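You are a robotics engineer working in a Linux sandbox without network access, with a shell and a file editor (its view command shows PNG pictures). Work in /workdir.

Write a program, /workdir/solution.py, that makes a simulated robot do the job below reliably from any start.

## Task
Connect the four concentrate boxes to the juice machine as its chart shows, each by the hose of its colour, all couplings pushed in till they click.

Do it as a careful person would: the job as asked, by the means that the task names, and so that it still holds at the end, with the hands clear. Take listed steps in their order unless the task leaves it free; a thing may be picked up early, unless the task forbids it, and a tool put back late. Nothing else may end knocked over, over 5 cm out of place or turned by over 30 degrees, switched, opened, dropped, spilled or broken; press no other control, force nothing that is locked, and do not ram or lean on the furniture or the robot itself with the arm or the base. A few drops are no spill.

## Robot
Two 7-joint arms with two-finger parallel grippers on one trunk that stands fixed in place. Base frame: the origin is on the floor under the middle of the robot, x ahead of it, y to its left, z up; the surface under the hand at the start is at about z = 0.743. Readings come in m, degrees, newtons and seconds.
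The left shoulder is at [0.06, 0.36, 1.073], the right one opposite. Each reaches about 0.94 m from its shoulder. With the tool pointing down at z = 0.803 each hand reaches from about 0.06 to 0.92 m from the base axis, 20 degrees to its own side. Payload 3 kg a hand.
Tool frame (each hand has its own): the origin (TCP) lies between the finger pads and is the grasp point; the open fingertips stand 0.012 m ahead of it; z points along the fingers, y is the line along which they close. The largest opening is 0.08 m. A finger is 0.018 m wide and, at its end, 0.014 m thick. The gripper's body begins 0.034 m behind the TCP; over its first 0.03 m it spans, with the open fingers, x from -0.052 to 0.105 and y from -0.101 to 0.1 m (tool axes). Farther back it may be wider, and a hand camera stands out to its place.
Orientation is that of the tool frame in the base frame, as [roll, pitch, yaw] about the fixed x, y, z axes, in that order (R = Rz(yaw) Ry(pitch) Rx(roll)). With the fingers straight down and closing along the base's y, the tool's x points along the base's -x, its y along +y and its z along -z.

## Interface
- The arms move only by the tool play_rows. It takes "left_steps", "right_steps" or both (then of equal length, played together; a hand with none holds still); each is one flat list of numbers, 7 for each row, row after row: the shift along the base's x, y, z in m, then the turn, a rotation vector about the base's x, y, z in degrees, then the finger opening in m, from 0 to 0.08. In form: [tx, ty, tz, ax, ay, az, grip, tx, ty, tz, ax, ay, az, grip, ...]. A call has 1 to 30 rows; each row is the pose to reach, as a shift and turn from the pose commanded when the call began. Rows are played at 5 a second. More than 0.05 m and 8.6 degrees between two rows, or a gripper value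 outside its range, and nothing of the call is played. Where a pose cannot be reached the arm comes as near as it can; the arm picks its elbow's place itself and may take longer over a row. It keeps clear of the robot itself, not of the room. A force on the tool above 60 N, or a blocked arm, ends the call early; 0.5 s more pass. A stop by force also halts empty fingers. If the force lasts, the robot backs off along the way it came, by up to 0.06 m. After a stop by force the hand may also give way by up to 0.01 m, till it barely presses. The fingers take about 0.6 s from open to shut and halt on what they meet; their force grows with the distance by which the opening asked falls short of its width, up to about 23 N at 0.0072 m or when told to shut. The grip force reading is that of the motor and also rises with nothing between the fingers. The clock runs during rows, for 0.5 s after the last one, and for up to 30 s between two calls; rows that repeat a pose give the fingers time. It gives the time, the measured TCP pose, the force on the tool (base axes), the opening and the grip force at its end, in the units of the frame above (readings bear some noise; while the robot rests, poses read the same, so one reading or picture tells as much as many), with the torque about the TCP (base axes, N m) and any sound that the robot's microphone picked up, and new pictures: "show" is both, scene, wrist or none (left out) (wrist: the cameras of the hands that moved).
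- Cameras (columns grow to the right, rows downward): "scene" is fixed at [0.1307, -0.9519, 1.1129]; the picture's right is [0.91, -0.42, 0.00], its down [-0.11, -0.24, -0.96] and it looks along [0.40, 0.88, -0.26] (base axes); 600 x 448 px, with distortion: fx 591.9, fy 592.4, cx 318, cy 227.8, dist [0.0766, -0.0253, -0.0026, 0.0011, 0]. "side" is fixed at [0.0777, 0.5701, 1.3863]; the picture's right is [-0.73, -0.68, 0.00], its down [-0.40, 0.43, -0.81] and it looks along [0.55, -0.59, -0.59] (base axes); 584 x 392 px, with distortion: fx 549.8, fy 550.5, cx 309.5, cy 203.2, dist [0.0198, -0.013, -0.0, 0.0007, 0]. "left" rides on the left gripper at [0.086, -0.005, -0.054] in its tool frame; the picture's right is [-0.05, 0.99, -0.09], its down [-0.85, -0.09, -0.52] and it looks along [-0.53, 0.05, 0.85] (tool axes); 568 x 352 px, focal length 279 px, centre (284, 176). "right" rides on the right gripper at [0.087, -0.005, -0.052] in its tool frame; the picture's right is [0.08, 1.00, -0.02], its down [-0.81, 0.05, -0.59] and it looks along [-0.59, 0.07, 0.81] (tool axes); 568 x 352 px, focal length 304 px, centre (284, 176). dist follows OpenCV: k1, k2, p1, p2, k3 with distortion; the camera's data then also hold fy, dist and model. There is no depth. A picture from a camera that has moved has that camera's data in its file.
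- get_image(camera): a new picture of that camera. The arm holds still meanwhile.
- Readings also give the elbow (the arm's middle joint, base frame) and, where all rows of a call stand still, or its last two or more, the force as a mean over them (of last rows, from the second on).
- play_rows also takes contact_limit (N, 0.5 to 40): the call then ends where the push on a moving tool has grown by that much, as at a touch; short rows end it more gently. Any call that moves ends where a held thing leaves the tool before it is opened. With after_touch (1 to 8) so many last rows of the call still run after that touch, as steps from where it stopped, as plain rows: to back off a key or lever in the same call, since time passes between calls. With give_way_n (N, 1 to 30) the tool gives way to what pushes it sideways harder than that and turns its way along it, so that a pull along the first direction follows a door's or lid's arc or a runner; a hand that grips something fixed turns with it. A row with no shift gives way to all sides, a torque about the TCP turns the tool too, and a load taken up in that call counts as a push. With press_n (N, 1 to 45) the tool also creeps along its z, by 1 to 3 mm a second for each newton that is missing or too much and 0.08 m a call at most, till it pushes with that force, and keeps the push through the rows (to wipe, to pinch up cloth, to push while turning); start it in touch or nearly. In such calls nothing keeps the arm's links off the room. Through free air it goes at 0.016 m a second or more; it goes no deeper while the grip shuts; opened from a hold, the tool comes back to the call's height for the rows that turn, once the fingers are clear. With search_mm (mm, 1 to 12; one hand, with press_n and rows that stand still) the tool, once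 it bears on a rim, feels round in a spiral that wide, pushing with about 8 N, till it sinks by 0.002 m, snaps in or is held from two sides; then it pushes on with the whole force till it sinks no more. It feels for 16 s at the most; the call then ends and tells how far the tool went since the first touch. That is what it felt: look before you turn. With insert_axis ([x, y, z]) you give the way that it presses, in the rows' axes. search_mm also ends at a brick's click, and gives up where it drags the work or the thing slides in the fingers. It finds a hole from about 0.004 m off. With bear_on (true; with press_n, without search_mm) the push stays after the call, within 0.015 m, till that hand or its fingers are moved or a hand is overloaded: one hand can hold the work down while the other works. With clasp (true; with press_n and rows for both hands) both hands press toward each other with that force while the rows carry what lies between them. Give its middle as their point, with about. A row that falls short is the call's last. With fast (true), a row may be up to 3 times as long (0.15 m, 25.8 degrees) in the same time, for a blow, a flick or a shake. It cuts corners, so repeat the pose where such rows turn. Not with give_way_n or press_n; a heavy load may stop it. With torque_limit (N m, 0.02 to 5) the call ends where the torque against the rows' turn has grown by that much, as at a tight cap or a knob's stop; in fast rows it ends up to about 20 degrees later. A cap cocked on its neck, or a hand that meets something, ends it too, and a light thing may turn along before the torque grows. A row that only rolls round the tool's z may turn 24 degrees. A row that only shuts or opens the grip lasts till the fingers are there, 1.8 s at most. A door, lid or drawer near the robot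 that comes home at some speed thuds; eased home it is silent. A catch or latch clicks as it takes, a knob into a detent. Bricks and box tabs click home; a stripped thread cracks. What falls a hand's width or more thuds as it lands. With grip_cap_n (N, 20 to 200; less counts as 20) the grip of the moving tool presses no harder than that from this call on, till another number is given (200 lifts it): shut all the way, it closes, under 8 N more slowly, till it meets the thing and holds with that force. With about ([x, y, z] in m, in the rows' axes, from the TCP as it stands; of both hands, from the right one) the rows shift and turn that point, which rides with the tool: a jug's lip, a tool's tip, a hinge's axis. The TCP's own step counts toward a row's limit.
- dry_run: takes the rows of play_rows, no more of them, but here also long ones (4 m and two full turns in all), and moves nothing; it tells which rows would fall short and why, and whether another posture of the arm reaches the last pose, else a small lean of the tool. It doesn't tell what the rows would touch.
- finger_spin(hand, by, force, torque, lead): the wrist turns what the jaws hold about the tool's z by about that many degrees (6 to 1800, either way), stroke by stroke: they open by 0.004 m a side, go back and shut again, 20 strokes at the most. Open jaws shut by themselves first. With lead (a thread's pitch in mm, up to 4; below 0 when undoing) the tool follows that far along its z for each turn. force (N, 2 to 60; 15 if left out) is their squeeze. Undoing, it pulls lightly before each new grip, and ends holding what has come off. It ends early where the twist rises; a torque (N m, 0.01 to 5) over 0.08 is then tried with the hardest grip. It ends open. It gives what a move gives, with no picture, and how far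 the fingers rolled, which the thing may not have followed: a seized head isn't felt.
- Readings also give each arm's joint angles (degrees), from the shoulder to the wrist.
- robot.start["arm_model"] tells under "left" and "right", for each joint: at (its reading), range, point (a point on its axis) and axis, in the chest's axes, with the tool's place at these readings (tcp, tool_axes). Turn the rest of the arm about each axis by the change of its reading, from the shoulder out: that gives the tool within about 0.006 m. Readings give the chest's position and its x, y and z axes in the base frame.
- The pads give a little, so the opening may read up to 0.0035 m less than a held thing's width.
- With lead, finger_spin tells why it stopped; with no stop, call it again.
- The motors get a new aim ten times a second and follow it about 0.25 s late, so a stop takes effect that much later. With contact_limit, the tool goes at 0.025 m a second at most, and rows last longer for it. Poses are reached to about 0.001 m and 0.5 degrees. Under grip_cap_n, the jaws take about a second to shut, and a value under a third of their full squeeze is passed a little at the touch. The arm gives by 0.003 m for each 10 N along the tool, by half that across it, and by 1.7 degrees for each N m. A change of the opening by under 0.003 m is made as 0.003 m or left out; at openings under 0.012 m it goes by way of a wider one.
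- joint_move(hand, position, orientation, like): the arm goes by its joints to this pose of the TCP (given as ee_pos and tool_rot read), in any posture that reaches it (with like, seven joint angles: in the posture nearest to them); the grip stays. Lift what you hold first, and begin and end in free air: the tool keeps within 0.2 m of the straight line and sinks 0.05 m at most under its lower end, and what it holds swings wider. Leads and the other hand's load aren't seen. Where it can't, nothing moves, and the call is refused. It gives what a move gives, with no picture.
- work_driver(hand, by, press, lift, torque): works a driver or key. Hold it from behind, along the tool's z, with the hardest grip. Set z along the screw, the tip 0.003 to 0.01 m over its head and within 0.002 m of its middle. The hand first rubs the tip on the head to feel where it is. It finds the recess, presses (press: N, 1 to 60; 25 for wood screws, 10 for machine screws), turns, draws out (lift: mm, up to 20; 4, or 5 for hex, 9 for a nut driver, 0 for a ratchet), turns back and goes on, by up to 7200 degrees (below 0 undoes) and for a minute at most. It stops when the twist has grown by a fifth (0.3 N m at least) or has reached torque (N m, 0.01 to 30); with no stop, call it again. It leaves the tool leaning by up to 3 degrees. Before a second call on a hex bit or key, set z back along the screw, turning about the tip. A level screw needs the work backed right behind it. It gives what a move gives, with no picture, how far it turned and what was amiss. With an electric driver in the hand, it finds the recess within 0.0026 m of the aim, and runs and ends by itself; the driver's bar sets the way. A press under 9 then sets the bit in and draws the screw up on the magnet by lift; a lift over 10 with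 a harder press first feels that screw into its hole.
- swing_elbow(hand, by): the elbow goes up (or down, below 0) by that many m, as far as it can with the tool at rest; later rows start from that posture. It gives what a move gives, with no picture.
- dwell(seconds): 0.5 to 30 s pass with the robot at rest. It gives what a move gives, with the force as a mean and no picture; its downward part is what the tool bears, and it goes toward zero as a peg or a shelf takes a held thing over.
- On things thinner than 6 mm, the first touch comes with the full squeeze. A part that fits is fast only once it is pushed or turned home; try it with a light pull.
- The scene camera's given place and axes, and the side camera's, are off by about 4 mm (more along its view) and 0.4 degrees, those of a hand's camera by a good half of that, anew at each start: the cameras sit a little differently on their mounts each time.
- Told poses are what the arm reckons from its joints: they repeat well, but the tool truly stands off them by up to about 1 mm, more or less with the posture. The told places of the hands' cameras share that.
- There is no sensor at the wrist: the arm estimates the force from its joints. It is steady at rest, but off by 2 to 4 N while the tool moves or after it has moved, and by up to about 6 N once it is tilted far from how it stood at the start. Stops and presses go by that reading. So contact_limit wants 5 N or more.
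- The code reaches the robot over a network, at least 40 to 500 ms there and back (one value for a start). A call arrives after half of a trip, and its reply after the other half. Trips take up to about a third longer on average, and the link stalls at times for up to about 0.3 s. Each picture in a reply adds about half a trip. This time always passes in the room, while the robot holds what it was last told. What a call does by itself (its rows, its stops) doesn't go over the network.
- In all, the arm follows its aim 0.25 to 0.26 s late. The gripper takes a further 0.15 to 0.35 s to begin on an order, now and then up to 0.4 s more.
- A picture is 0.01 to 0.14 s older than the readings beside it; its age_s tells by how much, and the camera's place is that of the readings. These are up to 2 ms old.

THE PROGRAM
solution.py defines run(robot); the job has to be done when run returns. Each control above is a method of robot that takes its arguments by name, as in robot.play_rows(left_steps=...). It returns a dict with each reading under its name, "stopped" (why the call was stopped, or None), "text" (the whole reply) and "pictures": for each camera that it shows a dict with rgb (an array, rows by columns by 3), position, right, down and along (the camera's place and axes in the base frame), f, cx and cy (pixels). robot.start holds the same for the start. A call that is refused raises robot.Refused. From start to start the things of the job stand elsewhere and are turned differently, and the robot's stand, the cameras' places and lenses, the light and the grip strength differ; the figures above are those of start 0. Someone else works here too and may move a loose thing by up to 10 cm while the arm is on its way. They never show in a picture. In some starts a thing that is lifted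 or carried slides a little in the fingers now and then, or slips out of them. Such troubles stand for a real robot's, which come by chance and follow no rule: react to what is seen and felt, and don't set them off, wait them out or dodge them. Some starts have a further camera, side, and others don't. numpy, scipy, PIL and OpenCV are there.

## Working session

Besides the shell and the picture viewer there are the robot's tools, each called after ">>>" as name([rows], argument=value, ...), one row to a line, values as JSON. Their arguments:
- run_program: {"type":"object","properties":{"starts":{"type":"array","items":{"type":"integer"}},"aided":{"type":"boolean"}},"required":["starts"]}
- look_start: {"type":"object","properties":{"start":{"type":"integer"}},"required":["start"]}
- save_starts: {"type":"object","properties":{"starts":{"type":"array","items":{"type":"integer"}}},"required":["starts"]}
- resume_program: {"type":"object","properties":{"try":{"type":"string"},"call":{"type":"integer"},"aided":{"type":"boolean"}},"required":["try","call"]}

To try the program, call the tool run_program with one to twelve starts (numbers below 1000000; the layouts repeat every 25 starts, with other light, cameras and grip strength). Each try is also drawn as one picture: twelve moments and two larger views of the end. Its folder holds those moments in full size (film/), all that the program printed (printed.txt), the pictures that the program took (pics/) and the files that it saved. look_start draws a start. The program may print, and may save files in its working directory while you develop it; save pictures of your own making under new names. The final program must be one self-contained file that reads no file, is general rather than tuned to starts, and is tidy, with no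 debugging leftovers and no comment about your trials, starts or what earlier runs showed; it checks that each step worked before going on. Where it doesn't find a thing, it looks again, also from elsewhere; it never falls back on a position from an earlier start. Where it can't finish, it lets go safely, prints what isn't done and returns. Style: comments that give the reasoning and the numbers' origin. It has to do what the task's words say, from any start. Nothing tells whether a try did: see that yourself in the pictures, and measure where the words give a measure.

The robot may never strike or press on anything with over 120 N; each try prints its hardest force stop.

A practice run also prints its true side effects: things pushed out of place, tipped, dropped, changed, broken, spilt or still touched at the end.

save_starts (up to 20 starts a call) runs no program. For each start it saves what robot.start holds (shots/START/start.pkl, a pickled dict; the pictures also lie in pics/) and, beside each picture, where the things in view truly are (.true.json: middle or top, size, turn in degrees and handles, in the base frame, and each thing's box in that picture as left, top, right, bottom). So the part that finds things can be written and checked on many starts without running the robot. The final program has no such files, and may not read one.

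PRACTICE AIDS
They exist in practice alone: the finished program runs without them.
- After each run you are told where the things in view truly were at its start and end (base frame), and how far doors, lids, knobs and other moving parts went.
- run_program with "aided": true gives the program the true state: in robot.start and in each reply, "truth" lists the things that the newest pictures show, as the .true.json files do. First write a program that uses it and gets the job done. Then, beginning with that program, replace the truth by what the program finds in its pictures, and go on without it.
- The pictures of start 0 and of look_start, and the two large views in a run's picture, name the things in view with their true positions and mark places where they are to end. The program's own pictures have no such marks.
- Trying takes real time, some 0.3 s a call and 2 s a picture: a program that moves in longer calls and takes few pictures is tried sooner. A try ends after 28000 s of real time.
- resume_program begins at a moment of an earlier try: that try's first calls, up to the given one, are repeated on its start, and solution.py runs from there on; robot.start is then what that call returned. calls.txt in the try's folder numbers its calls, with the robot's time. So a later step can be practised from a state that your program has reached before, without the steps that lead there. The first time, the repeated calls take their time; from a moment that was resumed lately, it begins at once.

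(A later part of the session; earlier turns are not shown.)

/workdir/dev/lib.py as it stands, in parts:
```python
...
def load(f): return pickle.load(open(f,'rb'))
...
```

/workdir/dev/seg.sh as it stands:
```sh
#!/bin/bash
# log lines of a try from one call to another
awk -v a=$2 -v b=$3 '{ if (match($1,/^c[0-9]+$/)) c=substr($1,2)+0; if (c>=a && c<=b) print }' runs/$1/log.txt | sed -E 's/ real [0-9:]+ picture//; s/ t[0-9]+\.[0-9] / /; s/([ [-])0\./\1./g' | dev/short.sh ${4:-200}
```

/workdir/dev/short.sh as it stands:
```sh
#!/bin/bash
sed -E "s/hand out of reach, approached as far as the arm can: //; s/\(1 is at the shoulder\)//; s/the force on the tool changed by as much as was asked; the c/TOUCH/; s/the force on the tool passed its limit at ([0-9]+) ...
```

>>> run_program(starts=[406,503,608,612,507,514], aided=true)

```text
start 406: the program ran to its end; ended at 1669 s after 458 calls; force stops 1, the hardest at 60 N; side effects: ju grape box was pushed out of place; picture: runs/037_start406/film.png
truly, at the start (base frame, m): orange hose middle [0.613, -0.057, 0.749]; orange coupling middle [0.613, 0.229, 0.753], turned 172.0 degrees; orange coupling middle [0.613, -0.343, 0.753], turned 141.0 degrees; green hose middle [0.483, -0.097, 0.751]; green coupling middle [0.424, 0.175, 0.753], turned -13.0 degrees; green coupling middle [0.481, -0.382, 0.753], turned 158.0 degrees; purple hose middle [0.623, -0.136, 0.751]; purple coupling middle [0.69, 0.142, 0.753], turned 157.0 degrees; purple coupling middle [0.575, -0.418, 0.753], turned 2.0 degrees; yellow hose middle [0.494, 0.002, 0.75]; yellow coupling middle [0.51, 0.285, 0.753], turned -2.0 degrees; yellow coupling middle [0.518, -0.274, 0.754], turned -74.0 degrees; apple concentrate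 box middle [0.746, 0.27, 0.839], turned -64.0 degrees; grape concentrate box middle [0.746, -0.248, 0.839], turned -99.0 degrees; orange concentrate box middle [0.753, 0.471, 0.839], turned -29.0 degrees; pineapple concentrate box middle [0.783, -0.461, 0.839], turned -122.0 degrees
truly, at the end (base frame, m): orange hose middle [0.601, 0.216, 0.768]; orange coupling middle [0.711, 0.415, 0.794], turned 54.0 degrees; orange coupling middle [0.711, 0.026, 0.794], turned -77.0 degrees; green hose middle [0.6, 0.106, 0.776]; green coupling middle [0.712, 0.304, 0.794], turned 90.0 degrees; green coupling middle [0.711, -0.09, 0.794], turned -87.0 degrees; purple hose middle [0.573, -0.146, 0.783]; purple coupling middle [0.711, 0.083, 0.794], turned 70.0 degrees; purple coupling middle [0.537, -0.355, 0.794], turned -70.0 degrees; yellow hose middle [0.458, -0.037, 0.722]; yellow coupling middle [0.711, -0.032, 0.794], turned 101.0 degrees; yellow coupling middle [0.339, -0.042, 0.511], turned -141.0 degrees; grape concentrate box middle [0.599, -0.286, 0.839], turned -42.0 degrees
Not done: the yellow hose isn't connected to the box.

start 503: the program ran to its end; ended at 1398 s after 404 calls; force stops 4, the hardest at 350 N; side effects: none; picture: runs/037_start503/film.png
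truly, at the start (base frame, m): orange hose middle [0.609, -0.064, 0.745]; orange coupling middle [0.578, 0.219, 0.75], turned 178.0 degrees; orange coupling middle [0.616, -0.35, 0.75], turned 137.0 degrees; green hose middle [0.494, -0.212, 0.745]; green coupling middle [0.388, 0.042, 0.75], turned 141.0 degrees; green coupling middle [0.473, -0.484, 0.75], turned -6.0 degrees; purple hose middle [0.548, -0.213, 0.745]; purple coupling middle [0.495, 0.067, 0.75], turned 158.0 degrees; purple coupling middle [0.576, -0.498, 0.75], turned 170.0 degrees; yellow hose middle [0.639, -0.009, 0.745]; yellow coupling middle [0.583, 0.268, 0.75], turned -177.0 degrees; yellow coupling middle [0.658, -0.294, 0.75], turned 166.0 degrees; apple concentrate box middle [0.747, 0.147, 0.836], turned -86.0 degrees; orange concentrate box middle [0.777, 0.296, 0.836], turned -91.0 degrees; grape concentrate box middle [0.778, -0.308, 0.836], turned -85.0 degrees; pineapple concentrate box middle [0.77, -0.527, 0.836], turned -86.0 degrees
truly, at the end (base frame, m): orange hose middle [0.58, 0.102, 0.764]; orange coupling middle [0.691, 0.291, 0.791], turned 52.0 degrees; orange coupling middle [0.706, -0.065, 0.791], turned 121.0 degrees; green hose middle [0.578, -0.032, 0.763]; green coupling middle [0.697, 0.144, 0.79], turned 45.0 degrees; green coupling middle [0.71, -0.181, 0.791], turned -131.0 degrees; purple hose middle [0.566, -0.168, 0.766]; purple coupling middle [0.702, -0.008, 0.791], turned -87.0 degrees; purple coupling middle [0.694, -0.312, 0.791], turned -120.0 degrees; yellow hose middle [0.61, -0.333, 0.761]; yellow coupling middle [0.709, -0.123, 0.791], turned -81.0 degrees; yellow coupling middle [0.724, -0.52, 0.791], turned -166.0 degrees

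start 608: the program ran to its end; ended at 1393 s after 369 calls; force stops 0; side effects: none; picture: runs/037_start608/film.png
truly, at the start (base frame, m): orange hose middle [0.582, 0.083, 0.746]; orange coupling middle [0.548, 0.366, 0.749], turned 12.0 degrees; orange coupling middle [0.662, -0.191, 0.749], turned -170.0 degrees; green hose middle [0.418, -0.08, 0.745]; green coupling middle [0.489, 0.186, 0.749], turned -125.0 degrees; green coupling middle [0.469, -0.35, 0.749], turned -165.0 degrees; purple hose middle [0.581, -0.037, 0.746]; purple coupling middle [0.519, 0.231, 0.749], turned 60.0 degrees; purple coupling middle [0.675, -0.29, 0.749], turned -141.0 degrees; yellow hose middle [0.452, -0.015, 0.744]; yellow coupling middle [0.44, 0.268, 0.749], turned 174.0 degrees; yellow coupling middle [0.525, -0.281, 0.749], turned -158.0 degrees; apple concentrate box middle [0.767, 0.237, 0.835], turned -85.0 degrees; grape concentrate box middle [0.76, -0.205, 0.835], turned -81.0 degrees; orange concentrate box middle [0.726, 0.445, 0.835], turned -144.0 degrees; pineapple concentrate box middle [0.737, -0.433, 0.835], turned -165.0 degrees
truly, at the end (base frame, m): orange hose middle [0.577, 0.191, 0.76]; orange coupling middle [0.7, 0.354, 0.789], turned 44.0 degrees; orange coupling middle [0.713, 0.051, 0.79], turned -134.0 degrees; green hose middle [0.625, 0.053, 0.785]; green coupling middle [0.682, 0.238, 0.79], turned 93.0 degrees; green coupling middle [0.717, -0.065, 0.79], turned 92.0 degrees; purple hose middle [0.59, -0.059, 0.76]; purple coupling middle [0.71, 0.109, 0.789], turned -2.0 degrees; purple coupling middle [0.724, -0.211, 0.789], turned -146.0 degrees; yellow hose middle [0.626, -0.224, 0.773]; yellow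 coupling middle [0.715, -0.007, 0.79], turned -38.0 degrees; yellow coupling middle [0.735, -0.436, 0.79], turned -120.0 degrees

start 612: the program ran to its end; ended at 1304 s after 358 calls; force stops 0; side effects: none; picture: runs/037_start612/film.png
truly, at the start (base frame, m): orange hose middle [0.586, 0.022, 0.742]; orange coupling middle [0.589, 0.299, 0.746], turned -173.0 degrees; orange coupling middle [0.535, -0.256, 0.746], turned 18.0 degrees; green hose middle [0.421, -0.13, 0.743]; green coupling middle [0.455, 0.141, 0.747], turned -83.0 degrees; green coupling middle [0.376, -0.401, 0.746], turned -166.0 degrees; purple hose middle [0.649, -0.148, 0.742]; purple coupling middle [0.661, 0.126, 0.746], turned -165.0 degrees; purple coupling middle [0.543, -0.409, 0.746], turned -122.0 degrees; yellow hose middle [0.485, -0.052, 0.747]; yellow coupling middle [0.489, 0.226, 0.746], turned 95.0 degrees; yellow coupling middle [0.602, -0.291, 0.753], turned -25.0 degrees; grape concentrate box middle [0.726, -0.343, 0.832], turned -92.0 degrees; pineapple concentrate box middle [0.678, -0.489, 0.832], turned -78.0 degrees; apple concentrate box middle [0.766, 0.183, 0.832], turned -88.0 degrees; orange concentrate box middle [0.753, 0.357, 0.832], turned -108.0 degrees
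truly, at the end (base frame, m): orange hose middle [0.595, 0.173, 0.76]; orange coupling middle [0.724, 0.357, 0.787], turned -19.0 degrees; orange coupling middle [0.692, -0.021, 0.787], turned 159.0 degrees; green hose middle [0.568, 0.033, 0.763]; green coupling middle [0.71, 0.191, 0.787], turned -94.0 degrees; green coupling middle [0.682, -0.137, 0.787], turned -95.0 degrees; purple hose middle [0.568, -0.149, 0.759]; purple coupling middle [0.697, 0.037, 0.787], turned -94.0 degrees; purple coupling middle [0.667, -0.344, 0.787], turned -127.0 degrees; yellow hose middle [0.542, -0.244, 0.76]; yellow coupling middle [0.687, -0.079, 0.787], turned 53.0 degrees; yellow coupling middle [0.637, -0.44, 0.787], turned 70.0 degrees

start 507: the program ran to its end; ended at 1035 s after 285 calls; force stops 0; side effects: none; picture: runs/037_start507/film.png
truly, at the start (base frame, m): orange hose middle [0.606, 0.101, 0.749]; orange coupling middle [0.514, 0.359, 0.75], turned -140.0 degrees; orange coupling middle [0.676, -0.168, 0.75], turned -62.0 degrees; green hose middle [0.442, 0.011, 0.745]; green coupling middle [0.396, 0.293, 0.75], turned 91.0 degrees; green coupling middle [0.488, -0.271, 0.75], turned 173.0 degrees; purple hose middle [0.632, -0.028, 0.745]; purple coupling middle [0.565, 0.25, 0.75], turned 6.0 degrees; purple coupling middle [0.698, -0.306, 0.75], turned -119.0 degrees; yellow hose middle [0.549, -0.083, 0.745]; yellow coupling middle [0.479, 0.184, 0.75], turned -167.0 degrees; yellow coupling middle [0.524, -0.363, 0.75], turned 158.0 degrees; apple concentrate box middle [0.713, 0.198, 0.835], turned -75.0 degrees; pineapple concentrate box middle [0.795, -0.415, 0.835], turned -77.0 degrees; grape concentrate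 box middle [0.83, -0.254, 0.835], turned -90.0 degrees; orange concentrate box middle [0.751, 0.382, 0.835], turned -91.0 degrees
truly, at the end (base frame, m): orange hose middle [0.588, 0.174, 0.763]; orange coupling middle [0.674, 0.38, 0.79], turned 0.0 degrees; orange coupling middle [0.717, -0.007, 0.79], turned -176.0 degrees; green hose middle [0.586, 0.018, 0.764]; green coupling middle [0.697, 0.197, 0.79], turned 9.0 degrees; green coupling middle [0.729, -0.123, 0.79], turned -107.0 degrees; purple hose middle [0.602, -0.125, 0.76]; purple coupling middle [0.712, 0.051, 0.79], turned 66.0 degrees; purple coupling middle [0.745, -0.264, 0.79], turned -96.0 degrees; yellow hose middle [0.624, -0.261, 0.766]; yellow coupling middle [0.724, -0.065, 0.79], turned 11.0 degrees; yellow coupling middle [0.762, -0.422, 0.79], turned -137.0 degrees

start 514: the program ran to its end; ended at 2119 s after 569 calls; force stops 6, the hardest at 80 N; side effects: none; picture: runs/037_start514/film.png
truly, at the start (base frame, m): orange hose middle [0.573, -0.003, 0.74]; orange coupling middle [0.517, 0.278, 0.742], turned 150.0 degrees; orange coupling middle [0.605, -0.288, 0.743], turned -93.0 degrees; green hose middle [0.426, -0.214, 0.74]; green coupling middle [0.399, 0.07, 0.742], turned 11.0 degrees; green coupling middle [0.498, -0.488, 0.742], turned -164.0 degrees; purple hose middle [0.599, -0.185, 0.738]; purple coupling middle [0.628, 0.097, 0.742], turned 150.0 degrees; purple coupling middle [0.61, -0.465, 0.742], turned -175.0 degrees; yellow hose middle [0.418, -0.028, 0.74]; yellow coupling middle [0.445, 0.253, 0.742], turned -8.0 degrees; yellow coupling middle [0.478, -0.298, 0.742], turned -155.0 degrees; apple concentrate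 box middle [0.722, 0.143, 0.828], turned -76.0 degrees; grape concentrate box middle [0.721, -0.323, 0.828], turned -108.0 degrees; orange concentrate box middle [0.703, 0.389, 0.828], turned -64.0 degrees; pineapple concentrate box middle [0.717, -0.486, 0.828], turned -120.0 degrees
truly, at the end (base frame, m): orange hose middle [0.566, 0.144, 0.756]; orange coupling middle [0.68, 0.341, 0.783], turned 26.0 degrees; orange coupling middle [0.671, -0.048, 0.783], turned -107.0 degrees; green hose middle [0.549, -0.058, 0.76]; green coupling middle [0.67, 0.128, 0.783], turned 128.0 degrees; green coupling middle [0.668, -0.165, 0.783], turned 157.0 degrees; purple hose middle [0.546, -0.163, 0.754]; purple coupling middle [0.673, 0.009, 0.783], turned 33.0 degrees; purple coupling middle [0.665, -0.332, 0.783], turned -136.0 degrees; yellow hose middle [0.553, -0.301, 0.767]; yellow coupling middle [0.67, -0.107, 0.783], turned 90.0 degrees; yellow coupling middle [0.662, -0.5, 0.783], turned 89.0 degrees
```

```bash
cd /workdir && dev/sum.sh 037; grep -n "passed its limit" runs/037_*/log.txt | cut -c1-330
```

```text
== runs/037_start406 real 20:03:46 real 20:31:17  untwist 5 reach 0
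Po Pp Po Py Pg Py | c95 pb R - - - OVER111! + | c119 pm Lrake | c131 pm Rfree | c145 pm L - - + | c166 ob Lfree | c180 ob L - - - + | c204 om Lfree | c218 om Lfree | c233 om Rfree | c248 om L - - - + | c270 gb Lfree | c284 gb Lfree | c298 gb Lfree | c312 gb Lfree | c326 yb Lfree | c340 yb R NONE! | c361 gb L - - - + | c385 gm Lfree | c399 gm R - - + | c419 ym L - - + | c440 none | c446 none | c452 none | c458 none
== runs/037_start503 real 20:03:44 real 20:30:15  untwist 4 reach 0
Pg Pp Py | c40 yb Rrake | c52 gb R - - - - OVER69! - OVER70! + | c79 gm L - - - - NONE! | c108 gm L - - - - + | c131 yb Rrake | c143 yb Rfree | c157 yb R - - - - OVER174! + | c182 ym Lfree | c196 ym R - - - - - + | c221 ob L - - - - - + OVER239! | c246 pb R - - - + | c270 pm Rfree | c284 pm L - - + | c304 ob Lfree TAKE! | c318 ob Lfree | c332 ob L - - - - - + | c358 om Lfree | c373 none | c379 om L - - - - - +
== runs/037_start507 real 20:03:45 real 20:22:17  untwist 3 reach 0
Pg Py | c35 pb Rrake | c47 ob Lfree | c61 ob L - - + | c83 om Lrake | c95 om Lfree | c109 om L - - + | c130 pb R - - - - - + | c156 pm Lfree | c170 pm L - - + | c190 yb R - - - - - + | c216 ym R - - - - + | c240 gb R - - - + | c264 gm L - - +
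== runs/037_start514 real 20:03:45 real 20:44:32  untwist 6 reach 0
Po Py Pg Pp Po | c66 pb Rrake | c78 pb R - - - - - + | c104 pm Lrake | c116 pm Rfree | c130 pm L - - - - - + | c153 ob L - - - + | c178 om Lfree | c192 om R - - - - - + | c215 gb Rfree | c229 gb Lfree | c243 gb R - - - - OVER260! - OVER261! + | c270 gm L - - - - - + | c294 yb Lfree | c309 yb Rfree | c323 yb R - - OVER338! - - OVER340! - - - OVER343! - regrip - - - - - regrip NONE! Py half {yellow/box} | c380 yb R - - - - NONE! Py half {yellow/box} | c412 yb R - - - OVER423! - NONE! Py | c444 ym Lfree | c458 ym Rfree | c472 ym R - - - - - - + | c498 yb Rfree | c512 yb R - - - - NONE! | c542 yb R - - - - - +
== runs/037_start608 real 20:04:04 real 20:30:16  untwist 4 reach 0
Po Py Pg Py Pp Pp Pp | c85 pb R - - - - + | c109 pm Rfree | c123 pm L - - - - - + | c146 ob Lfree | c160 ob L - - + | c183 om Lfree | c197 om Rfree slip208! | c211 om L - - - - + | c235 yb R - - - + | c259 ym Rfree | c273 ym R - - - - + | c296 gb Rfree | c310 gb L - - - + | c333 gm Rfree | c347 gm L - - +
== runs/037_start612 real 20:04:05 real 20:27:41  untwist 5 reach 0
Po Py Pg Pp | c49 pb Rfree | c63 pb R - - - - + | c88 pm Lrake | c100 pm Rfree | c114 pm L - - + | c134 yb R - - - - + | c159 ym Lfree | c174 ym Rfree | c188 ym R - - - + | c211 ob L - - + | c234 om Lfree | c248 om L - - - - + | c272 gb Lfree | c286 gb L - - + | c308 gm Rfree | c323 gm Rfree | c337 gm L - +
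runs/037_start406/log.txt:160:  c111 t408.9 r [-0.0188 -0.2531  0.0566] -1 31 -0 F [1.0, -0.4, 2.7] g 0.0177 J -13 5 -10 12   the force on the tool passed its limit at 60 N (the readings ['heard: snap', 'IN 9 -7']
runs/037_start503/log.txt:119:  c69 t256.5 r [-0.026   0.2424  0.0564] 1 28 -0 F [1.9, 0.7, 0.2] g 0.0173 J -28 9 24 41   the force on the tool passed its limit at 61 N (the readings ['IN 10 -6']
runs/037_start503/log.txt:121:  c70 t258.4 r [-0.0256  0.2411  0.0558] 3 29 0 F [-1.6, 0.5, -0.5] g 0.0173 J -27 8 21 39   the force on the tool passed its limit at 60 N (the readings ['heard: snap', 'IN 11 -6']
runs/037_start503/log.txt:304:  c174 t642.6 r [-0.0213 -0.4229  0.0562] 2 29 0 F [0.6, 0.8, 0.7] g 0.0173 J 15 38 -1 -57   the force on the tool passed its limit at 60 N (the readings ['heard: snap', 'IN 10 -6']
runs/037_start503/log.txt:421:  c239 t862.9 l [-0.04    0.3976  0.0556] -3 30 -0 F [-14.0, -0.8, 2.9] g 0.0173 J 4 25 -15 -18   the force on the tool passed its limit at 350 N (the reading ['heard: pop', 'IN 9 -4']
runs/037_start514/log.txt:450:  c260 t989.6 r [-0.0279  0.2287  0.0565] 2 29 0 F [-1.9, 1.8, -0.8] g 0.0175 J -35 19 23 40   the force on the tool passed its limit at 60 N (the readings ['IN 11 -6']
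runs/037_start514/log.txt:452:  c261 t993.7 r [-0.0261  0.2304  0.0564] 0 30 -0 F [-2.7, 0.8, 0.6] g 0.0175 J -36 18 24 43   the force on the tool passed its limit at 60 N (the readings ['heard: snap', 'IN 11 -7']
runs/037_start514/log.txt:584:  c338 t1301.7 r [-0.0325 -0.4422  0.0583] -1 28 -2 F [-5.3, -0.6, -0.9] g 0.0178 J 26 69 -13 -84   the force on the tool passed its limit at 60 N (the readings ['IN 7 -8']
runs/037_start514/log.txt:588:  c340 t1308.2 r [-0.0309 -0.4674  0.0583] 2 31 -4 F [-20.9, 6.4, -19.0] g 0.0185 J 39 66 -19 -94   the force on the tool passed its limit at 76 N (the readings ['IN 7 -8']
runs/037_start514/log.txt:594:  c343 t1320.8 r [-0.0284 -0.4684  0.0571] -0 31 0 F [-3.0, 2.3, 1.2] g 0.0175 J 35 71 -13 -95   the force on the tool passed its limit at 80 N (the readings ['IN 5 -9']
runs/037_start514/log.txt:719:  c423 t1580.4 r [-0.0314 -0.4288  0.0586] -1 28 -1 F [-2.3, 4.7, -1.8] g 0.0175 J 23 69 -10 -82   the force on the tool passed its limit at 60 N (the readings ['IN 8 -8']
```

```bash
cd /workdir && dev/seg.sh 037_start503 228 247 230; echo; dev/seg.sh 037_start503 60 72 230; grep -n "^ *23[89]" runs/037_start503/calls.txt | cut -c1-900
```

```text
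 c228 l [-.1343 .2548 .0158] 68 30 -0 F [-.9,-1.1,2.1] g .0375 J -42 4 30 104 {cl7} 
 c229 l [-.1342 .2545 .0153] 68 30 0 F [-.7,-.9,1.8] g .017 J -42 4 30 104 ['IN 17 -6']
 c230 l [-.0668 .3959 .0712] -3 30 0 F [-1.2,-.7,-1.9] g .017 J 0 18 -16 -9 {cl11} ['IN 17 -6']
 c231 l [-.0661 .3952 .0569] -3 30 0 F [.1,.6,-1.8] g .017 J 1 18 -17 -9 {cl11} ['IN 17 -7']
 c232 l [-.054 .3942 .0563] -3 30 -0 F [-2.2,1.2,-.4] g .017 J 0 18 -16 -9 {cl7} TOUCH ['IN 17 -6']
 c233 l [-.0438 .3962 .0569] -3 29 -0 F [-1.4,-.2,.1] g .017 J 0 18 -13 -9 {pr18,se6} SANK; the comm ['went: [.0101,.0022,.0]','IN 17 -7']
 depth [.0069 .0019 .0004] False slack .0054
 c234 l [-.0416 .3959 .0556] -3 30 -0 F [-13.8,1.6,1.1] g .017 J 0 20 -15 -11 MISS .004 ['IN 16 -6']
 depth [ .0091 .0017 -.0009] False slack .0054
 c235 l [-.0391 .4004 .0577] -4 27 -0 F [-1.2,-.6,-2.9] g .017 J 0 18 -10 -12 {pr18,se6} SANK; the comm ['went: [.0023,.0045,.0018]','IN 16 -6']
 depth [.0115 .0064 .0012] False slack .0054
 c236 l [-.0387 .3992 .0557] -3 30 -0 F [-20.0,1.1,4.2] g .017 J 2 21 -14 -13 MISS .006 ['IN 16 -6']
 depth [ .0119 .0052 -.0008] False slack .0054
 c237 l [-.037 .3982 .0558] -3 30 0 F [-21.4,1.2,2.1] g .017 J 1 24 -14 -16 ['IN 17 -6']
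 depth [ .0136 .0043 -.0007] False slack .0054
 c238 l [-.0354 .398 .0558] -3 30 -0 F [-23.7,-.3,1.0] g .017 J 3 26 -14 -18 ['heard: snap','IN 16 -6']
 depth [ .0152 .0041 -.0007] True slack .0054
plug orange/box CLICK
 c239 l [-.04 .3976 .0556] -3 30 -0 F [-14.0,-.8,2.9] g .0173 J 4 25 -15 -18 OVER350['heard: pop','IN 9 -4']
 c240 l [-.0399 .3978 .0556] -3 30 -0 F [-1.6,-.2,-.7] g .0343 J 4 25 -15 -18 
 c241 l [-.076 .4006 .0855] -3 30 -0 F [-.6,.3,-.1] g .0343 J 5 26 -16 -17 {cl11} 
 c242 l [-.0758 .4004 .0851] -3 30 -0 F [-.5,.0,-.2] g .0382 J 5 26 -16 -17 
 c243 l [-.1205 .4019 .3104] -3 -0 0 F [-1.5,-.8,-1.4] g .0382 J -32 -1 58 6 {cl11} 
 c244 l [-.2811 .2753 .437 ] 0 -7 -0 F [-1.0,-1.3,1.3] g .08 J -18 -3 83 33 
 c244 r [-.2814 -.2646 .437 ] -0 -7 0 F [.5,-.8,-.2] g .08 J 0 0 85 -3 
 c245 p047_left
 c246 p048_right
 filled .00 .00 1.00* .80* 1.00* .95* .00 .00
couplings purple ['0.93 -.172 -.390 -75','0.72 -.220 .170 90','0.54 -.208 -.024 105']
couplings orange ['0.90 -.050 .466 60','0.76 -.172 -.074 -75','0.70 .054 -.008 -180']
NEXT purple/box right (-.175 -.379 .0155 h-75 t30)
 c247 r [-.1819 -.3514 .2495] -75 0 0 F [.6,.4,1.2] g .08 J 4 0 48 62 
 c247 l [-.2975 .6583 .4587] 0 -0 -0 F [-.3,-.4,-1.2] g .08 J -42 -29 90 1 

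 c60 r [-.3206 .1424 .0154] 120 30 0 F [1.0,1.5,.4] g .017 J 30 44 18 -124 ['IN 11 -7']
 c61 r [-.1338 .2152 .0998] 18 -0 -0 F [.3,-.5,.1] g .017 J -18 17 49 12 {cl11} ['IN 11 -6']
 c62 r [-.0631 .2327 .0713] 2 30 -0 F [-.5,.5,.7] g .017 J -32 13 18 39 {cl11} ['IN 11 -6']
 c63 r [-.0621 .2333 .0571] 2 30 -0 F [-1.2,.1,-.5] g .017 J -32 13 17 39 {cl11} ['IN 11 -6']
 c64 r [-.0441 .2341 .057 ] 2 30 -0 F [-1.5,-.1,-.8] g .017 J -31 13 19 39 {cl7} TOUCH ['IN 11 -6']
 c65 r [-.0317 .2364 .0569] 3 28 -1 F [-.6,1.0,1.2] g .017 J -29 13 23 37 {pr18,se6} SANK; the comm ['went: [.0082,.0009,.0008]','IN 11 -7']
 depth [.0154 .0022 .0004] False slack .0023
 c66 r [-.03 .2389 .0561] 2 30 -0 F [-13.6,-2.0,.9] g .017 J -30 11 21 39 MISS .005 ['IN 11 -6']
 depth [ .0172 .0046 -.0004] False slack .0023
 c67 r [-.0285 .2404 .0559] 2 30 0 F [-15.5,.4,1.2] g .017 J -29 10 21 39 ['IN 11 -6']
 depth [ .0187 .0061 -.0006] False slack .0023
 c68 r [-.0273 .2417 .0557] 2 30 -0 F [-24.1,-.8,2.3] g .017 J -29 10 22 41 ['IN 11 -6']
 depth [ .02 .0073 -.0008] False slack .0023
 c69 r [-.026 .2424 .0564] 1 28 -0 F [1.9,.7,.2] g .0173 J -28 9 24 41 OVER61 ['IN 10 -6']
 depth [ .0213 .0079 -.0001] False slack .0023
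 c70 r [-.0256 .2411 .0558] 3 29 0 F [-1.6,.5,-.5] g .0173 J -27 8 21 39 OVER60 ['heard: snap','IN 11 -6']
 depth [ .0216 .0067 -.0007] True slack .0023
plug green/box CLICK
 c71 r [-.0256 .2411 .0559] 3 29 0 F [-.8,1.4,-.7] g .0173 J -27 9 21 39 ['IN 11 -6']
 c72 r [-.0256 .241 .0557] 3 29 0 F [-.9,.1,-.8] g .0343 J -27 9 21 39 
238:238 862.0 s play_rows
239:239 862.9 s play_rows
```

```bash
cd /workdir && cat dev/short.sh; dev/seg.sh 037_start514 330 362 210
```

```text
#!/bin/bash
sed -E "s/hand out of reach, approached as far as the arm can: //; s/\(1 is at the shoulder\)//; s/the force on the tool changed by as much as was asked; the c/TOUCH/; s/the force on the tool passed its limit at ([0-9]+) N \(the reading./OVER\1/; s/'contact_limit': /cl/; s/'press_n': /pr/; s/'give_way_n': /gw/; s/'search_mm': /se/; s/it sank and bears again, or is held from two sides/SANK/; s/np.float64//g; s/the (left|right) tool went since the first touch/went/; s/ +/ /g; s/, /,/g" | cut -c1-${1:-170}
 c330 r [-.2052 -.276 .0152] -84 30 0 F [.4,2.5,2.0] g .0337 J -47 4 13 105 {cl7} 
 c331 r [-.2051 -.276 .0154] -84 30 0 F [.4,2.4,1.6] g .0175 J -47 4 12 105 ['IN 11 -7']
 c332 r [-.0825 -.4303 .0859] -0 15 0 F [-1.8,2.6,.3] g .0175 J -7 35 10 -43 {cl11} ['IN 9 -7']
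 c333 r [-.061 -.4303 .0719] 0 30 0 F [-.5,1.8,.0] g .0175 J 42 57 -19 -79 {cl11} ['IN 10 -7']
 c334 r [-.0601 -.4298 .0571] 0 30 0 F [.1,1.9,1.1] g .0175 J 42 54 -21 -78 {cl11} ['IN 10 -7']
 c335 r [-.0401 -.4293 .0566] 0 30 0 F [-1.0,2.3,.7] g .0175 J 37 57 -17 -78 {cl7} TOUCH ['IN 10 -7']
 c336 r [-.0334 -.427 .0583] -0 27 1 F [-.6,3.5,-.7] g .0175 J 18 62 -6 -73 {pr18,se6} SANK; the comm ['went: [.0064,.0022,.0017]','IN 9 -6']
 depth [.0116 .003 .0018] False slack .0020
 c337 r [-.0306 -.4268 .0563] 0 30 -0 F [-10.6,.9,-1.8] g .0175 J 35 62 -16 -82 MISS .004 ['IN 7 -7']
 depth [ .0144 .0032 -.0002] False slack .0020
 c338 r [-.0325 -.4422 .0583] -1 28 -2 F [-5.3,-.6,-.9] g .0178 J 26 69 -13 -84 OVER60 ['IN 7 -8']
 depth [ .0125 -.0122 .0018] False slack .0020
 c339 r [-.0315 -.4454 .0569] 0 29 0 F [-15.2,5.3,1.3] g .0175 J 31 68 -12 -87 MISS .006 ['IN 7 -8']
 depth [ .0135 -.0154 .0004] False slack .0020
 c340 r [-.0309 -.4674 .0583] 2 31 -4 F [-20.9,6.4,-19.0] g .0185 J 39 66 -19 -94 OVER76 ['IN 7 -8']
 depth [ .0141 -.0374 .0018] False slack .0020
 c341 r [-.0306 -.4636 .0564] 0 29 -2 F [-22.4,3.8,2.6] g .0175 J 21 77 -8 -93 MISS .005 ['IN 6 -8']
 depth [ .0144 -.0336 -.0001] False slack .0020
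 c342 r [-.0306 -.4652 .0574] 0 30 0 F [-13.4,2.9,1.8] g .0175 J 30 71 -10 -92 MISS .004 ['IN 6 -8']
 depth [ .0144 -.0352 .0009] False slack .0020
 c343 r [-.0284 -.4684 .0571] -0 31 0 F [-3.0,2.3,1.2] g .0175 J 35 71 -13 -95 OVER80 ['IN 5 -9']
 depth [ .0166 -.0384 .0006] False slack .0020
 c344 p062_right
NOTE regrip
 c345 r [-.0284 -.4686 .0572] 0 31 -0 F [-.2,1.7,-.5] g .0175 J 33 71 -12 -94 ['IN 5 -8']
 c346 r [-.0281 -.4672 .0573] 0 31 -0 F [-3.8,3.2,-.9] g .0264 J 35 71 -13 -95 
 c347 r [-.0571 -.428 .0577] -1 26 1 F [.6,1.2,-.4] g .0264 J 23 75 -8 -88 
 c348 r [-.0569 -.4281 .0577] -0 26 1 F [.2,-.9,-1.7] g .0172 J 23 75 -8 -88 ['IN 27 -7']
 c349 r [-.0567 -.4303 .0559] -1 30 -0 F [-20.0,1.6,2.4] g .0172 J 41 57 -21 -80 MISS .008 ['IN 26 -8']
 depth [-.0117 -.0003 -.0006] False slack .0020
 c350 r [-.0557 -.4306 .056 ] -0 30 0 F [-22.3,1.3,1.7] g .0172 J 42 56 -20 -80 ['IN 26 -8']
 depth [-.0107 -.0006 -.0005] False slack .0020
 c351 r [-.0546 -.431 .0561] -0 30 0 F [-28.6,-.6,.9] g .0172 J 42 56 -21 -80 ['IN 25 -8']
 depth [-.0096 -.001 -.0004] False slack .0020
 c352 r [-.0528 -.4325 .0562] 1 30 -0 F [-28.1,-1.3,.2] g .0172 J 40 58 -19 -81 ['IN 24 -7']
 depth [-.0078 -.0025 -.0003] False slack .0020
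 c353 r [-.0502 -.4324 .0563] -0 30 0 F [-29.5,.4,2.5] g .0172 J 41 59 -20 -82 ['IN 24 -7']
 depth [-.0052 -.0024 -.0002] False slack .0020
 c354 p063_right
NOTE regrip
 c355 r [-.0507 -.4307 .0565] 0 30 0 F [-8.5,-.8,-.7] g .0172 J 42 58 -20 -82 MISS .007 ['IN 24 -7']
 c356 r [-.0507 -.4306 .0566] 0 30 0 F [-.2,2.5,-.8] g .0264 J 42 58 -20 -82 
 c357 r [-.0376 -.4286 .058 ] -1 28 1 F [-24.5,.7,-3.1] g .0271 J 25 68 -9 -82 
 c358 r [-.0375 -.4295 .0595] -1 28 0 F [-21.7,-2.5,-2.0] g .0191 J 27 68 -11 -83 ['IN 11 -9']
 c359 p064_right
 c360 r [-.0377 -.4274 .0596] -0 28 0 F [-4.0,2.2,-4.5] g .0188 J 28 67 -11 -83 MISS .006 ['IN 12 -9']
 c361 r [-.0613 -.4258 .0589] 0 27 0 F [4.4,3.1,.0] g .0175 J 35 65 -14 -83 ['IN 12 -8']
plug yellow/box NONE
 c362 r [-.064 -.4249 .062 ] -1 24 1 F [-5.4,4.9,-8.3] g .0172 J 8 70 0 -78 {cl11} TOUCH ['IN 12 -8']
```

```bash
cd /workdir && cat dev/x.py | head -60; cat dev/frame.py; python - <<'E'
import pickle,glob
p=pickle.load(open(sorted(glob.glob('runs/037_start503/p04[56]*'))[-1],'rb'))
for t in p['truth']: print(t)
print(p['state']['text'])
E
grep -A1 -h "CLICK" runs/037_*/log.txt | grep -v "^--" | grep -v CLICK | sed -E 's/.*F (\[[^]]*\]).*/\1/' | tr '\n' ' '
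```

```text
def run(robot):
    b = resumed(robot, ORIGIN, HEADING); arms = b.arms; hand = min(HANDS, key=arms.gap); arms.opening[hand] = 0
    h = HOLE; inward = direction(h)
    def wig(force, amp, **o):
        at, advance = arms.pose(hand).at, GIVE * max(force + arms.force(hand) @ inward, 2) * inward
        circle = [Pose(at + advance * min(1, (i + 1) / 7), h + amp * np.sin(phase), PLUG_TILT + amp * np.cos(phase)) for i, phase in enumerate(np.linspace(0, 2 * np.pi, 13))]
        nipple = (0.033 * inward - PLUG_GRIP[2] * UP) @ arms.frame.axes
        arms.move(hand, *circle, Pose(at + advance, h, PLUG_TILT), about=list(nipple), **o)
        print(force, amp, arms.pose(hand), arms.force(hand).round(1), np.round(arms.last[hand + '_torque'], 2), arms.heard)
    for rep in range(3):
        n = arms.heard['snap']
        for f in (26, 34, 42, 42, 42):
            wig(f, (3, 0, 1.5)[rep])
            if arms.heard['snap'] > n: break
        p = arms.pose(hand); arms.move(hand, p.shifted(-.04 * inward), step=.003); print('out', arms.heard, arms.gap(hand), arms.last['stopped'])
        arms.move(hand, Pose(p.at + [0, .002, 0], h, 30).shifted(-.025 * inward))
        arms.move(hand, Pose(p.at + [0, .002, 0], h, 30), step=.003, contact_limit=7)
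        arms.move(hand, hold=11, press_n=18, search_mm=6, insert_axis=list(inward @ arms.frame.axes)); print('search', arms.pose(hand), arms.last['stopped'] and 'sank')
HOLE=-6
ORIGIN,HEADING=[0.7332, -0.0336, 0.7412],6.5
# python dev/frame.py RUNDIR : appends that try's frame to dev/x.py
import re,sys
L=open(f'/workdir/runs/{sys.argv[1]}/log.txt').read(); m=re.search(r'machine Frame\(origin=array\(\[(.*?)\]\), heading=np.float64\((.*?)\)',L); z=re.search(r'table True \S+ (\S+)',L)
o=[float(x) for x in m[1].split(',')]; o[2]=float(z[1]) if z else o[2]; open('/workdir/dev/x.py','a').write(f'ORIGIN,HEADING={o},{m[2]}\n')
{'name': 'orange hose', 'centre': [0.557, -0.117, 0.745], 'corners': [[0.569, -0.376, 0.75], [0.569, -0.376, 0.75], [0.574, 0.142, 0.75], [0.574, 0.142, 0.75]], 'top_z': 0.75}
{'name': 'orange coupling', 'centre': [0.578, 0.168, 0.75], 'size': [0.018, 0.018, 0.056], 'yaw': 169.0, 'tilt': 90, 'foot_top_z': [0.741, 0.759]}
{'name': 'orange coupling', 'centre': [0.572, -0.402, 0.75], 'size': [0.018, 0.018, 0.056], 'yaw': -173.0, 'tilt': 90, 'foot_top_z': [0.741, 0.759]}
{'name': 'green hose', 'centre': [0.577, -0.035, 0.767], 'corners': [[0.579, 0.094, 0.768], [0.536, -0.14, 0.755], [0.684, -0.183, 0.791], [0.671, 0.143, 0.79]], 'top_z': 0.791}
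{'name': 'green coupling', 'centre': [0.697, 0.144, 0.791], 'size': [0.018, 0.018, 0.056], 'yaw': 48.0, 'tilt': 90, 'foot_top_z': [0.781, 0.8]}
{'name': 'green coupling', 'centre': [0.71, -0.181, 0.791], 'size': [0.018, 0.018, 0.056], 'yaw': -113.0, 'tilt': 90, 'foot_top_z': [0.781, 0.8]}
{'name': 'purple hose', 'centre': [0.522, -0.213, 0.745], 'corners': [[0.5, 0.045, 0.75], [0.555, -0.467, 0.75], [0.555, -0.467, 0.75], [0.5, 0.045, 0.75]], 'top_z': 0.75}
{'name': 'purple coupling', 'centre': [0.495, 0.07, 0.75], 'size': [0.018, 0.018, 0.056], 'yaw': -171.0, 'tilt': 90, 'foot_top_z': [0.741, 0.759]}
{'name': 'purple coupling', 'centre': [0.563, -0.492, 0.75], 'size': [0.018, 0.018, 0.056], 'yaw': -161.0, 'tilt': 90, 'foot_top_z': [0.741, 0.759]}
{'name': 'yellow hose', 'centre': [0.612, -0.322, 0.76], 'corners': [[0.618, -0.15, 0.766], [0.645, -0.506, 0.778], [0.698, -0.522, 0.79], [0.683, -0.124, 0.791]], 'top_z': 0.791}
{'name': 'yellow coupling', 'centre': [0.709, -0.123, 0.791], 'size': [0.018, 0.018, 0.056], 'yaw': -83.0, 'tilt': 90, 'foot_top_z': [0.782, 0.8]}
{'name': 'yellow coupling', 'centre': [0.724, -0.52, 0.791], 'size': [0.018, 0.018, 0.056], 'yaw': -166.0, 'tilt': 90, 'foot_top_z': [0.781, 0.8]}
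{'name': 'orange concentrate box', 'centre': [0.777, 0.296, 0.836], 'size': [0.105, 0.16, 0.19], 'yaw': -91.0, 'tilt': 0, 'foot_top_z': [0.741, 0.931]}
{'name': 'apple concentrate box', 'centre': [0.79, 0.148, 0.836], 'size': [0.105, 0.16, 0.19], 'yaw': -88.0, 'tilt': 0, 'foot_top_z': [0.741, 0.931]}
clock: 803.6
left_ee_pos: [0.5279, 0.299, 0.9913]
left_tool_rot: [-179.8, -0.1, 179.1]
left_force: [-0.3, -1.0, -1.1]
left_torque: [0.12, 0.1, 0.14]
left_finger_gap: 0.08
left_grasp_force: 0.0
left_joint angles: [37.6, -7.7, -30.1, 139.0, -4.9, 47.9, 10.2]
left_elbow: [0.108, 0.375, 1.3961]
right_ee_pos: [0.3996, -0.5503, 1.1998]
right_tool_rot: [179.8, -0.1, -178.0]
right_force: [0.1, -1.3, 0.4]
right_torque: [0.15, 0.11, -0.04]
right_finger_gap: 0.08
right_grasp_force: 0.0
right_joint angles: [-10.3, -31.9, -14.7, 129.7, -7.7, 81.6, -23.7]
right_elbow: [-0.041, -0.363, 1.3831]
left joints allow a turn about the tool's z of: [250.0, -110.0]
right joints allow a turn about the tool's z of: [210.0, -240.0]
chest position: [-0.0003, 0.0001, 1.073]
chest axes: [[1.0, 0.0001, 0.0001], [-0.0001, 1.0, 0.0], [-0.0001, 0.0, 1.0]]
stops so far: 3, the hardest at 61 N
[1.8, 0.0, 1.7] [-5.5, -1.6, 1.0] [-2.3, 0.3, -0.5] [-3.6, 0.9, 0.8] [-5.1, -1.1, -3.1] [-3.2, 0.4, -0.5] [-2.4, -1.1, 0.6] [-0.8, 1.4, -0.7] [-4.3, -8.8, -4.2] [-2.3, 2.0, 1.0] [-8.2, 2.4, -3.3] [-14.0, -0.8, 2.9] [-3.2, -3.7, -3.3] [-3.3, -2.5, -1.2] [-9.3, 1.1, -3.3] [-4.6, -3.9, -2.2] [-4.1, 0.0, -4.7] [-2.1, -1.3, -0.5] [-6.6, -0.6, -2.5] [-5.2, -1.3, -2.1] [-5.8, -0.9, -2.6] [-0.7, 1.6, -4.8] [-4.3, 3.8, -2.1] [-2.6, -2.1, -1.6] [-10.1, -0.7, -1.7] [-6.9, -1.1, -1.8] [-4.9, -0.6, -2.5] [-9.0, 2.9, -3.1] [-1.2, 1.9, 0.3] [-5.1, -6.1, -4.0] [-8.4, 0.9, -1.4] [-5.2, 2.2, -2.7] [-4.2, 3.6, -2.7] [-6.6, -1.2, -2.5] [0.6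, 2.8, 2.0] [-5.7, -0.5, -3.0] [-3.3, -1.4, -2.2] [-7.0, 1.7, -2.7] [-3.8, 2.1, -1.4] [-4.0, -1.1, 0.1] [-8.4, 1.1, -2.8] [-5.2, 0.4, -1.0] [-7.4, 1.4, -2.2] [-6.4, 3.8, -3.7] [-1.8, 1.5, -2.1] [-5.9, -2.8, -2.7] [-3.0, 0.8, -1.2] [-2.6, -4.0, -1.3] 
```

```bash
cd /workdir && grep -l "passed its limit" runs/*/log.txt | while read f; do grep -H "passed its limit" $f | grep -vE "limit at 6[01] N" | sed -E 's/runs.//; s/.log.txt//; s/ t[0-9]+\.[0-9] / /; s/([ [-])0\./\1./g' | dev/short.sh 200; done; echo; grep -H "heard: pop" runs/*/log.txt | sed -E 's/runs.//; s/.log.txt//; s/ t[0-9]+\.[0-9] / /; s/([ [-])0\./\1./g' | dev/short.sh 200; echo; grep -c "heard: snap" runs/*/log.txt | awk -F: '{s+=$2} END {print s, "snaps"}'
```

```text
010_start3:drag t 10.3 [.7689,-.5277,.9429] [-180.0,.0,-86.4] F [-2.2,.3,3.5] T [.05,-.08,.12] gap .0796 .1 stop stopped in row 3 (right hand): the force on the tool passed its limit ['stops so far: 1
010_start3:drag t 12.4 [.7569,-.5287,.943] [-180.0,.0,-86.4] F [-1.2,-.8,4.6] T [.03,.07,.12] gap .08 .0 stop stopped in row 6 (right hand): the force on the tool passed its limit ['stops so far: 2,th
010_start3:go t 19.6 [.7441,-.5384,.9431] [-180.0,.0,-110.4] F [-3.4,-.2,7.7] T [-.16,-.42,.06] gap .0796 .0 stop stopped in row 2 (right hand): the force on the tool passed its limit ['stops so far: 
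010_start53:turn t 17.7 [.7309,-.5299,.9424] [-180.0,.1,-88.4] F [-4.2,2.2,4.5] T [-.03,.25,-.24] gap .08 .2 stop stopped in row 3 (right hand): the force on the tool passed its limit ['stops so far: 
010_start53:turn t 20.9 [.7363,-.536,.9424] [180.0,.0,-107.7] F [1.0,-2.1,3.7] T [.25,.1,.07] gap .08 .0 stop stopped in row 3 (right hand): the force on the tool passed its limit ['stops so far: 2,th
010_start78:turn t 15.6 [.7296,-.5314,.9427] [-179.9,.0,-93.2] F [-.8,1.9,3.3] T [-.15,-.34,.1] gap .0799 .0 stop stopped in row 3 (right hand): the force on the tool passed its limit ['stops so far: 
012_start208: c12 l [.0482 .3924 .1762] 48 24 0 F [-3.1,-.3,2.4] gap .0 {cl26} OVER70 ['stops so far: 1,the hardest at 70 N']
013_start202: c152 r [-.0202 -.2681 .0577] 1 26 -0 F [-.3,-.7,1.0] gap .017 {pr34} OVER62 ['heard: snap']
013_start206: c188 l [-.0243 .2203 .1057] 57 30 -3 F [-4.8,2.3,1.9] gap .0168 OVER91 
013_start206: c214 l [-.0196 .2431 .1115] 53 29 2 F [-5.5,.7,.0] gap .0174 OVER96 
013_start305: c27 l [-.0761 .1978 .0987] -4 41 0 F [-1.8,1.5,1.3] gap .0 {cl24} OVER74 
013_start305: c78 r [-.0234 -.3782 .105 ] 17 42 0 F [-1.4,-.3,1.9] gap .0102 {cl24} OVER102
018_start206: c54 r [-.1393 -.2259 .1393] -110 -2 11 F [1.8,-3.5,1.6] g .0801 J 103 71 47 80 OVER77 
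018_start206: c55 r [-.1375 -.2318 .1359] -112 7 15 F [-1.5,-2.2,-1.6] g .0801 J 103 66 46 86 OVER71 
018_start206: c56 r [-.1342 -.2289 .1366] -110 1 14 F [.4,-3.0,1.2] g .0801 J 104 70 44 81 OVER76 
019_start219: c43 l [-.0175 .2022 .0829] 1 42 -0 F [-1.2,.4,1.1] g .0045 J -18 17 -15 8 OVER66 
021_start310: c19 r [-.0395 -.1843 .1148] 3 42 -0 F [-5.8,2.0,-2.4] g .0038 J -6 36 -22 -12 {cl27} OVER124
021_start310: c29 r [-.0359 -.2159 .0794] 7 41 -0 F [-5.3,2.0,.7] g .0038 J -4 13 -26 -1 {cl27} OVER223
021_start310: c78 r [-.0347 -.0319 .058 ] 1 30 1 F [4.3,4.8,-5.4] g .0171 J -24 -2 3 41 OVER68 
023_start310: c336 r [-.0309 -.235 .0877] 10 42 -0 F [-1.3,-1.4,1.5] g .0034 J -5 1 -27 4 {cl22} OVER65 
025_start406: c404 r [-.0054 -.4883 .0655] -2 37 1 F [-1.6,-1.2,5.5] g .0177 J 28 31 -17 -49 {pr42,gw2} OVER67 
026_start509: c165 r [-.024 -.2413 .0499] 1 30 -1 F [-2.3,.0,-1.1] g .0173 J -12 0 -16 12 {pr42,gw2} OVER81 
026_start509: c246 r [-.022 -.2389 .0423] 1 32 0 F [1.0,1.2,-2.8] g .0173 J -2 12 -20 -2 {pr42,gw2} OVER88 
026_start509: c275 l [-.0231 .4261 .0507] 4 31 -1 F [-.8,-.9,-.8] g .0173 J 4 19 -12 -16 {pr42,gw2} OVER67 
026_start509: c492 r [-.0255 -.2387 .0417] 1 29 -1 F [-7.1,.3,-4.0] g .0173 J -9 1 -15 9 {pr42,gw2} OVER68 
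026_start514: c285 r [-.0332 .2302 .0556] 1 32 0 F [-.7,3.5,-.5] g .0172 J -25 -6 20 58 {pr42,gw2} OVER72 ['heard: snap']
034_start503: c244 l [-.0511 .391 .0542] -3 30 1 F [5.9,-1.6,-.7] g .017 J 4 33 -15 -23 OVER107['heard: snap','IN 22 -4']
035_start507: c20 r [-.0275 -.2237 .0557] -5 29 0 F [-1.0,.2,2.3] g .0174 J -7 1 -5 9 OVER84 ['IN 12 -7']
037_start503: c239 l [-.04 .3976 .0556] -3 30 -0 F [-14.0,-.8,2.9] g .0173 J 4 25 -15 -18 OVER350['heard: pop','IN 9 -4']
037_start514: c340 r [-.0309 -.4674 .0583] 2 31 -4 F [-20.9,6.4,-19.0] g .0185 J 39 66 -19 -94 OVER76 ['IN 7 -8']
037_start514: c343 r [-.0284 -.4684 .0571] -0 31 0 F [-3.0,2.3,1.2] g .0175 J 35 71 -13 -95 OVER80 ['IN 5 -9']

017_start224: c13 r [-.0633 .0885 .0564] 0 28 1 F [1.5,.9,-1.9] g .0171 J -30 29 6 18 {pr26,gw2} ['heard: pop']
021_start200: c75 r [-.0678 -.0305 .062 ] 1 30 0 F [1.0,.8,.9] g .0166 J -17 0 -7 22 MISS .013 ['heard: pop']
021_start200: c87 r [-.0676 -.0295 .0631] 0 31 1 F [.1,.2,-.8] g .0166 J -18 -1 -8 25 MISS .013 ['heard: pop']
021_start200: c93 r [-.0671 -.0318 .0633] -0 30 3 F [1.1,1.2,-.6] g .0166 J -14 -3 -9 24 MISS .014 ['heard: pop']
021_start200: c104 r [-.0678 -.0297 .0628] -0 31 2 F [-.1,1.3,.5] g .0166 J -18 -2 -10 26 MISS .013 ['heard: pop']
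021_start200: c115 r [-.067 -.0307 .0636] -0 30 1 F [.3,1.2,.0] g .0166 J -18 -4 -8 28 MISS .014 ['heard: pop']
021_start200: c121 r [-.0665 -.03 .0639] -1 30 3 F [.2,.8,-.1] g .0166 J -16 -5 -9 29 MISS .014 ['heard: pop']
021_start200: c132 r [-.0674 -.029 .0622] -0 32 1 F [.4,1.0,-.7] g .0166 J -21 -4 -10 30 MISS .012 ['heard: pop']
021_start200: c143 r [-.0668 -.0308 .0635] 0 29 1 F [.8,.7,-1.1] g .0166 J -16 -8 -6 30 MISS .013 ['heard: pop']
021_start200: c149 r [-.0664 -.0307 .0639] -0 30 2 F [.5,1.0,-.5] g .0166 J -17 -8 -8 31 MISS .013 ['heard: pop']
021_start200: c160 r [-.0666 -.0297 .0638] 0 29 -0 F [-.2,.8,-.5] g .0166 J -19 -9 -6 31 MISS .013 ['heard: pop']
021_start200: c171 r [-.0655 -.0303 .0645] -1 30 3 F [-.5,1.2,-.7] g .0166 J -15 -11 -9 32 MISS .014 ['heard: pop']
021_start200: c177 r [-.0663 -.03 .0643] 0 30 1 F [1.0,.8,-.3] g .0166 J -19 -11 -8 33 MISS .013 ['heard: pop']
021_start200: c188 r [-.0664 -.0304 .0651] 1 30 -0 F [-1.4,1.7,-.9] g .0166 J -21 -11 -7 34 MISS .013 ['heard: pop']
021_start200: c199 r [-.0653 -.0299 .0648] -0 30 2 F [1.4,1.2,-.3] g .0166 J -18 -13 -8 35 MISS .014 ['heard: pop']
021_start200: c205 r [-.0652 -.0303 .0648] 1 30 1 F [.0,-.1,-1.0] g .0166 J -18 -14 -7 35 MISS .013 ['heard: pop']
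021_start200: c216 r [-.0654 -.0299 .0643] 0 30 2 F [1.0,1.1,-1.0] g .0166 J -17 -14 -7 35 MISS .013 ['heard: pop']
021_start200: c227 r [-.0644 -.0287 .0648] 0 31 -1 F [.5,1.3,-.1] g .0166 J -23 -14 -7 39 MISS .014 ['heard: pop']
021_start200: c233 r [-.0646 -.0302 .0662] -0 31 2 F [1.1,1.2,.5] g .0166 J -19 -16 -8 38 MISS .014 ['heard: pop']
021_start200: c244 r [-.0646 -.0288 .0656] 0 30 -1 F [-.5,1.5,-.7] g .0166 J -22 -15 -6 39 MISS .013 ['heard: pop']
021_start200: c255 r [-.0639 -.0291 .0658] -1 31 2 F [-.3,.3,-1.1] g .0166 J -18 -17 -8 39 MISS .014 ['heard: pop']
021_start200: c261 r [-.0644 -.0302 .0649] 0 30 0 F [.3,1.1,-1.1] g .0166 J -20 -17 -7 39 MISS .013 ['heard: pop']
021_start200: c272 r [-.0638 -.0312 .0654] -1 30 4 F [-.6,1.9,.1] g .0166 J -16 -17 -9 38 MISS .013 ['heard: pop']
021_start200: c283 r [-.0633 -.0301 .0658] -1 31 2 F [.5,.5,.6] g .0166 J -20 -17 -8 40 MISS .013 ['heard: pop']
021_start200: c289 r [-.0631 -.0303 .0663] -0 31 1 F [.4,.9,.2] g .0166 J -20 -19 -8 41 MISS .014 ['heard: pop']
021_start310: c80 r [-.0618 -.0321 .0573] 0 30 -0 F [-.8,-.6,-.1] g .0171 J -27 -1 2 43 ['heard: pop']
037_start503: c239 l [-.04 .3976 .0556] -3 30 -0 F [-14.0,-.8,2.9] g .0173 J 4 25 -15 -18 OVER350['heard: pop','IN 9 -4']

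432 snaps
```

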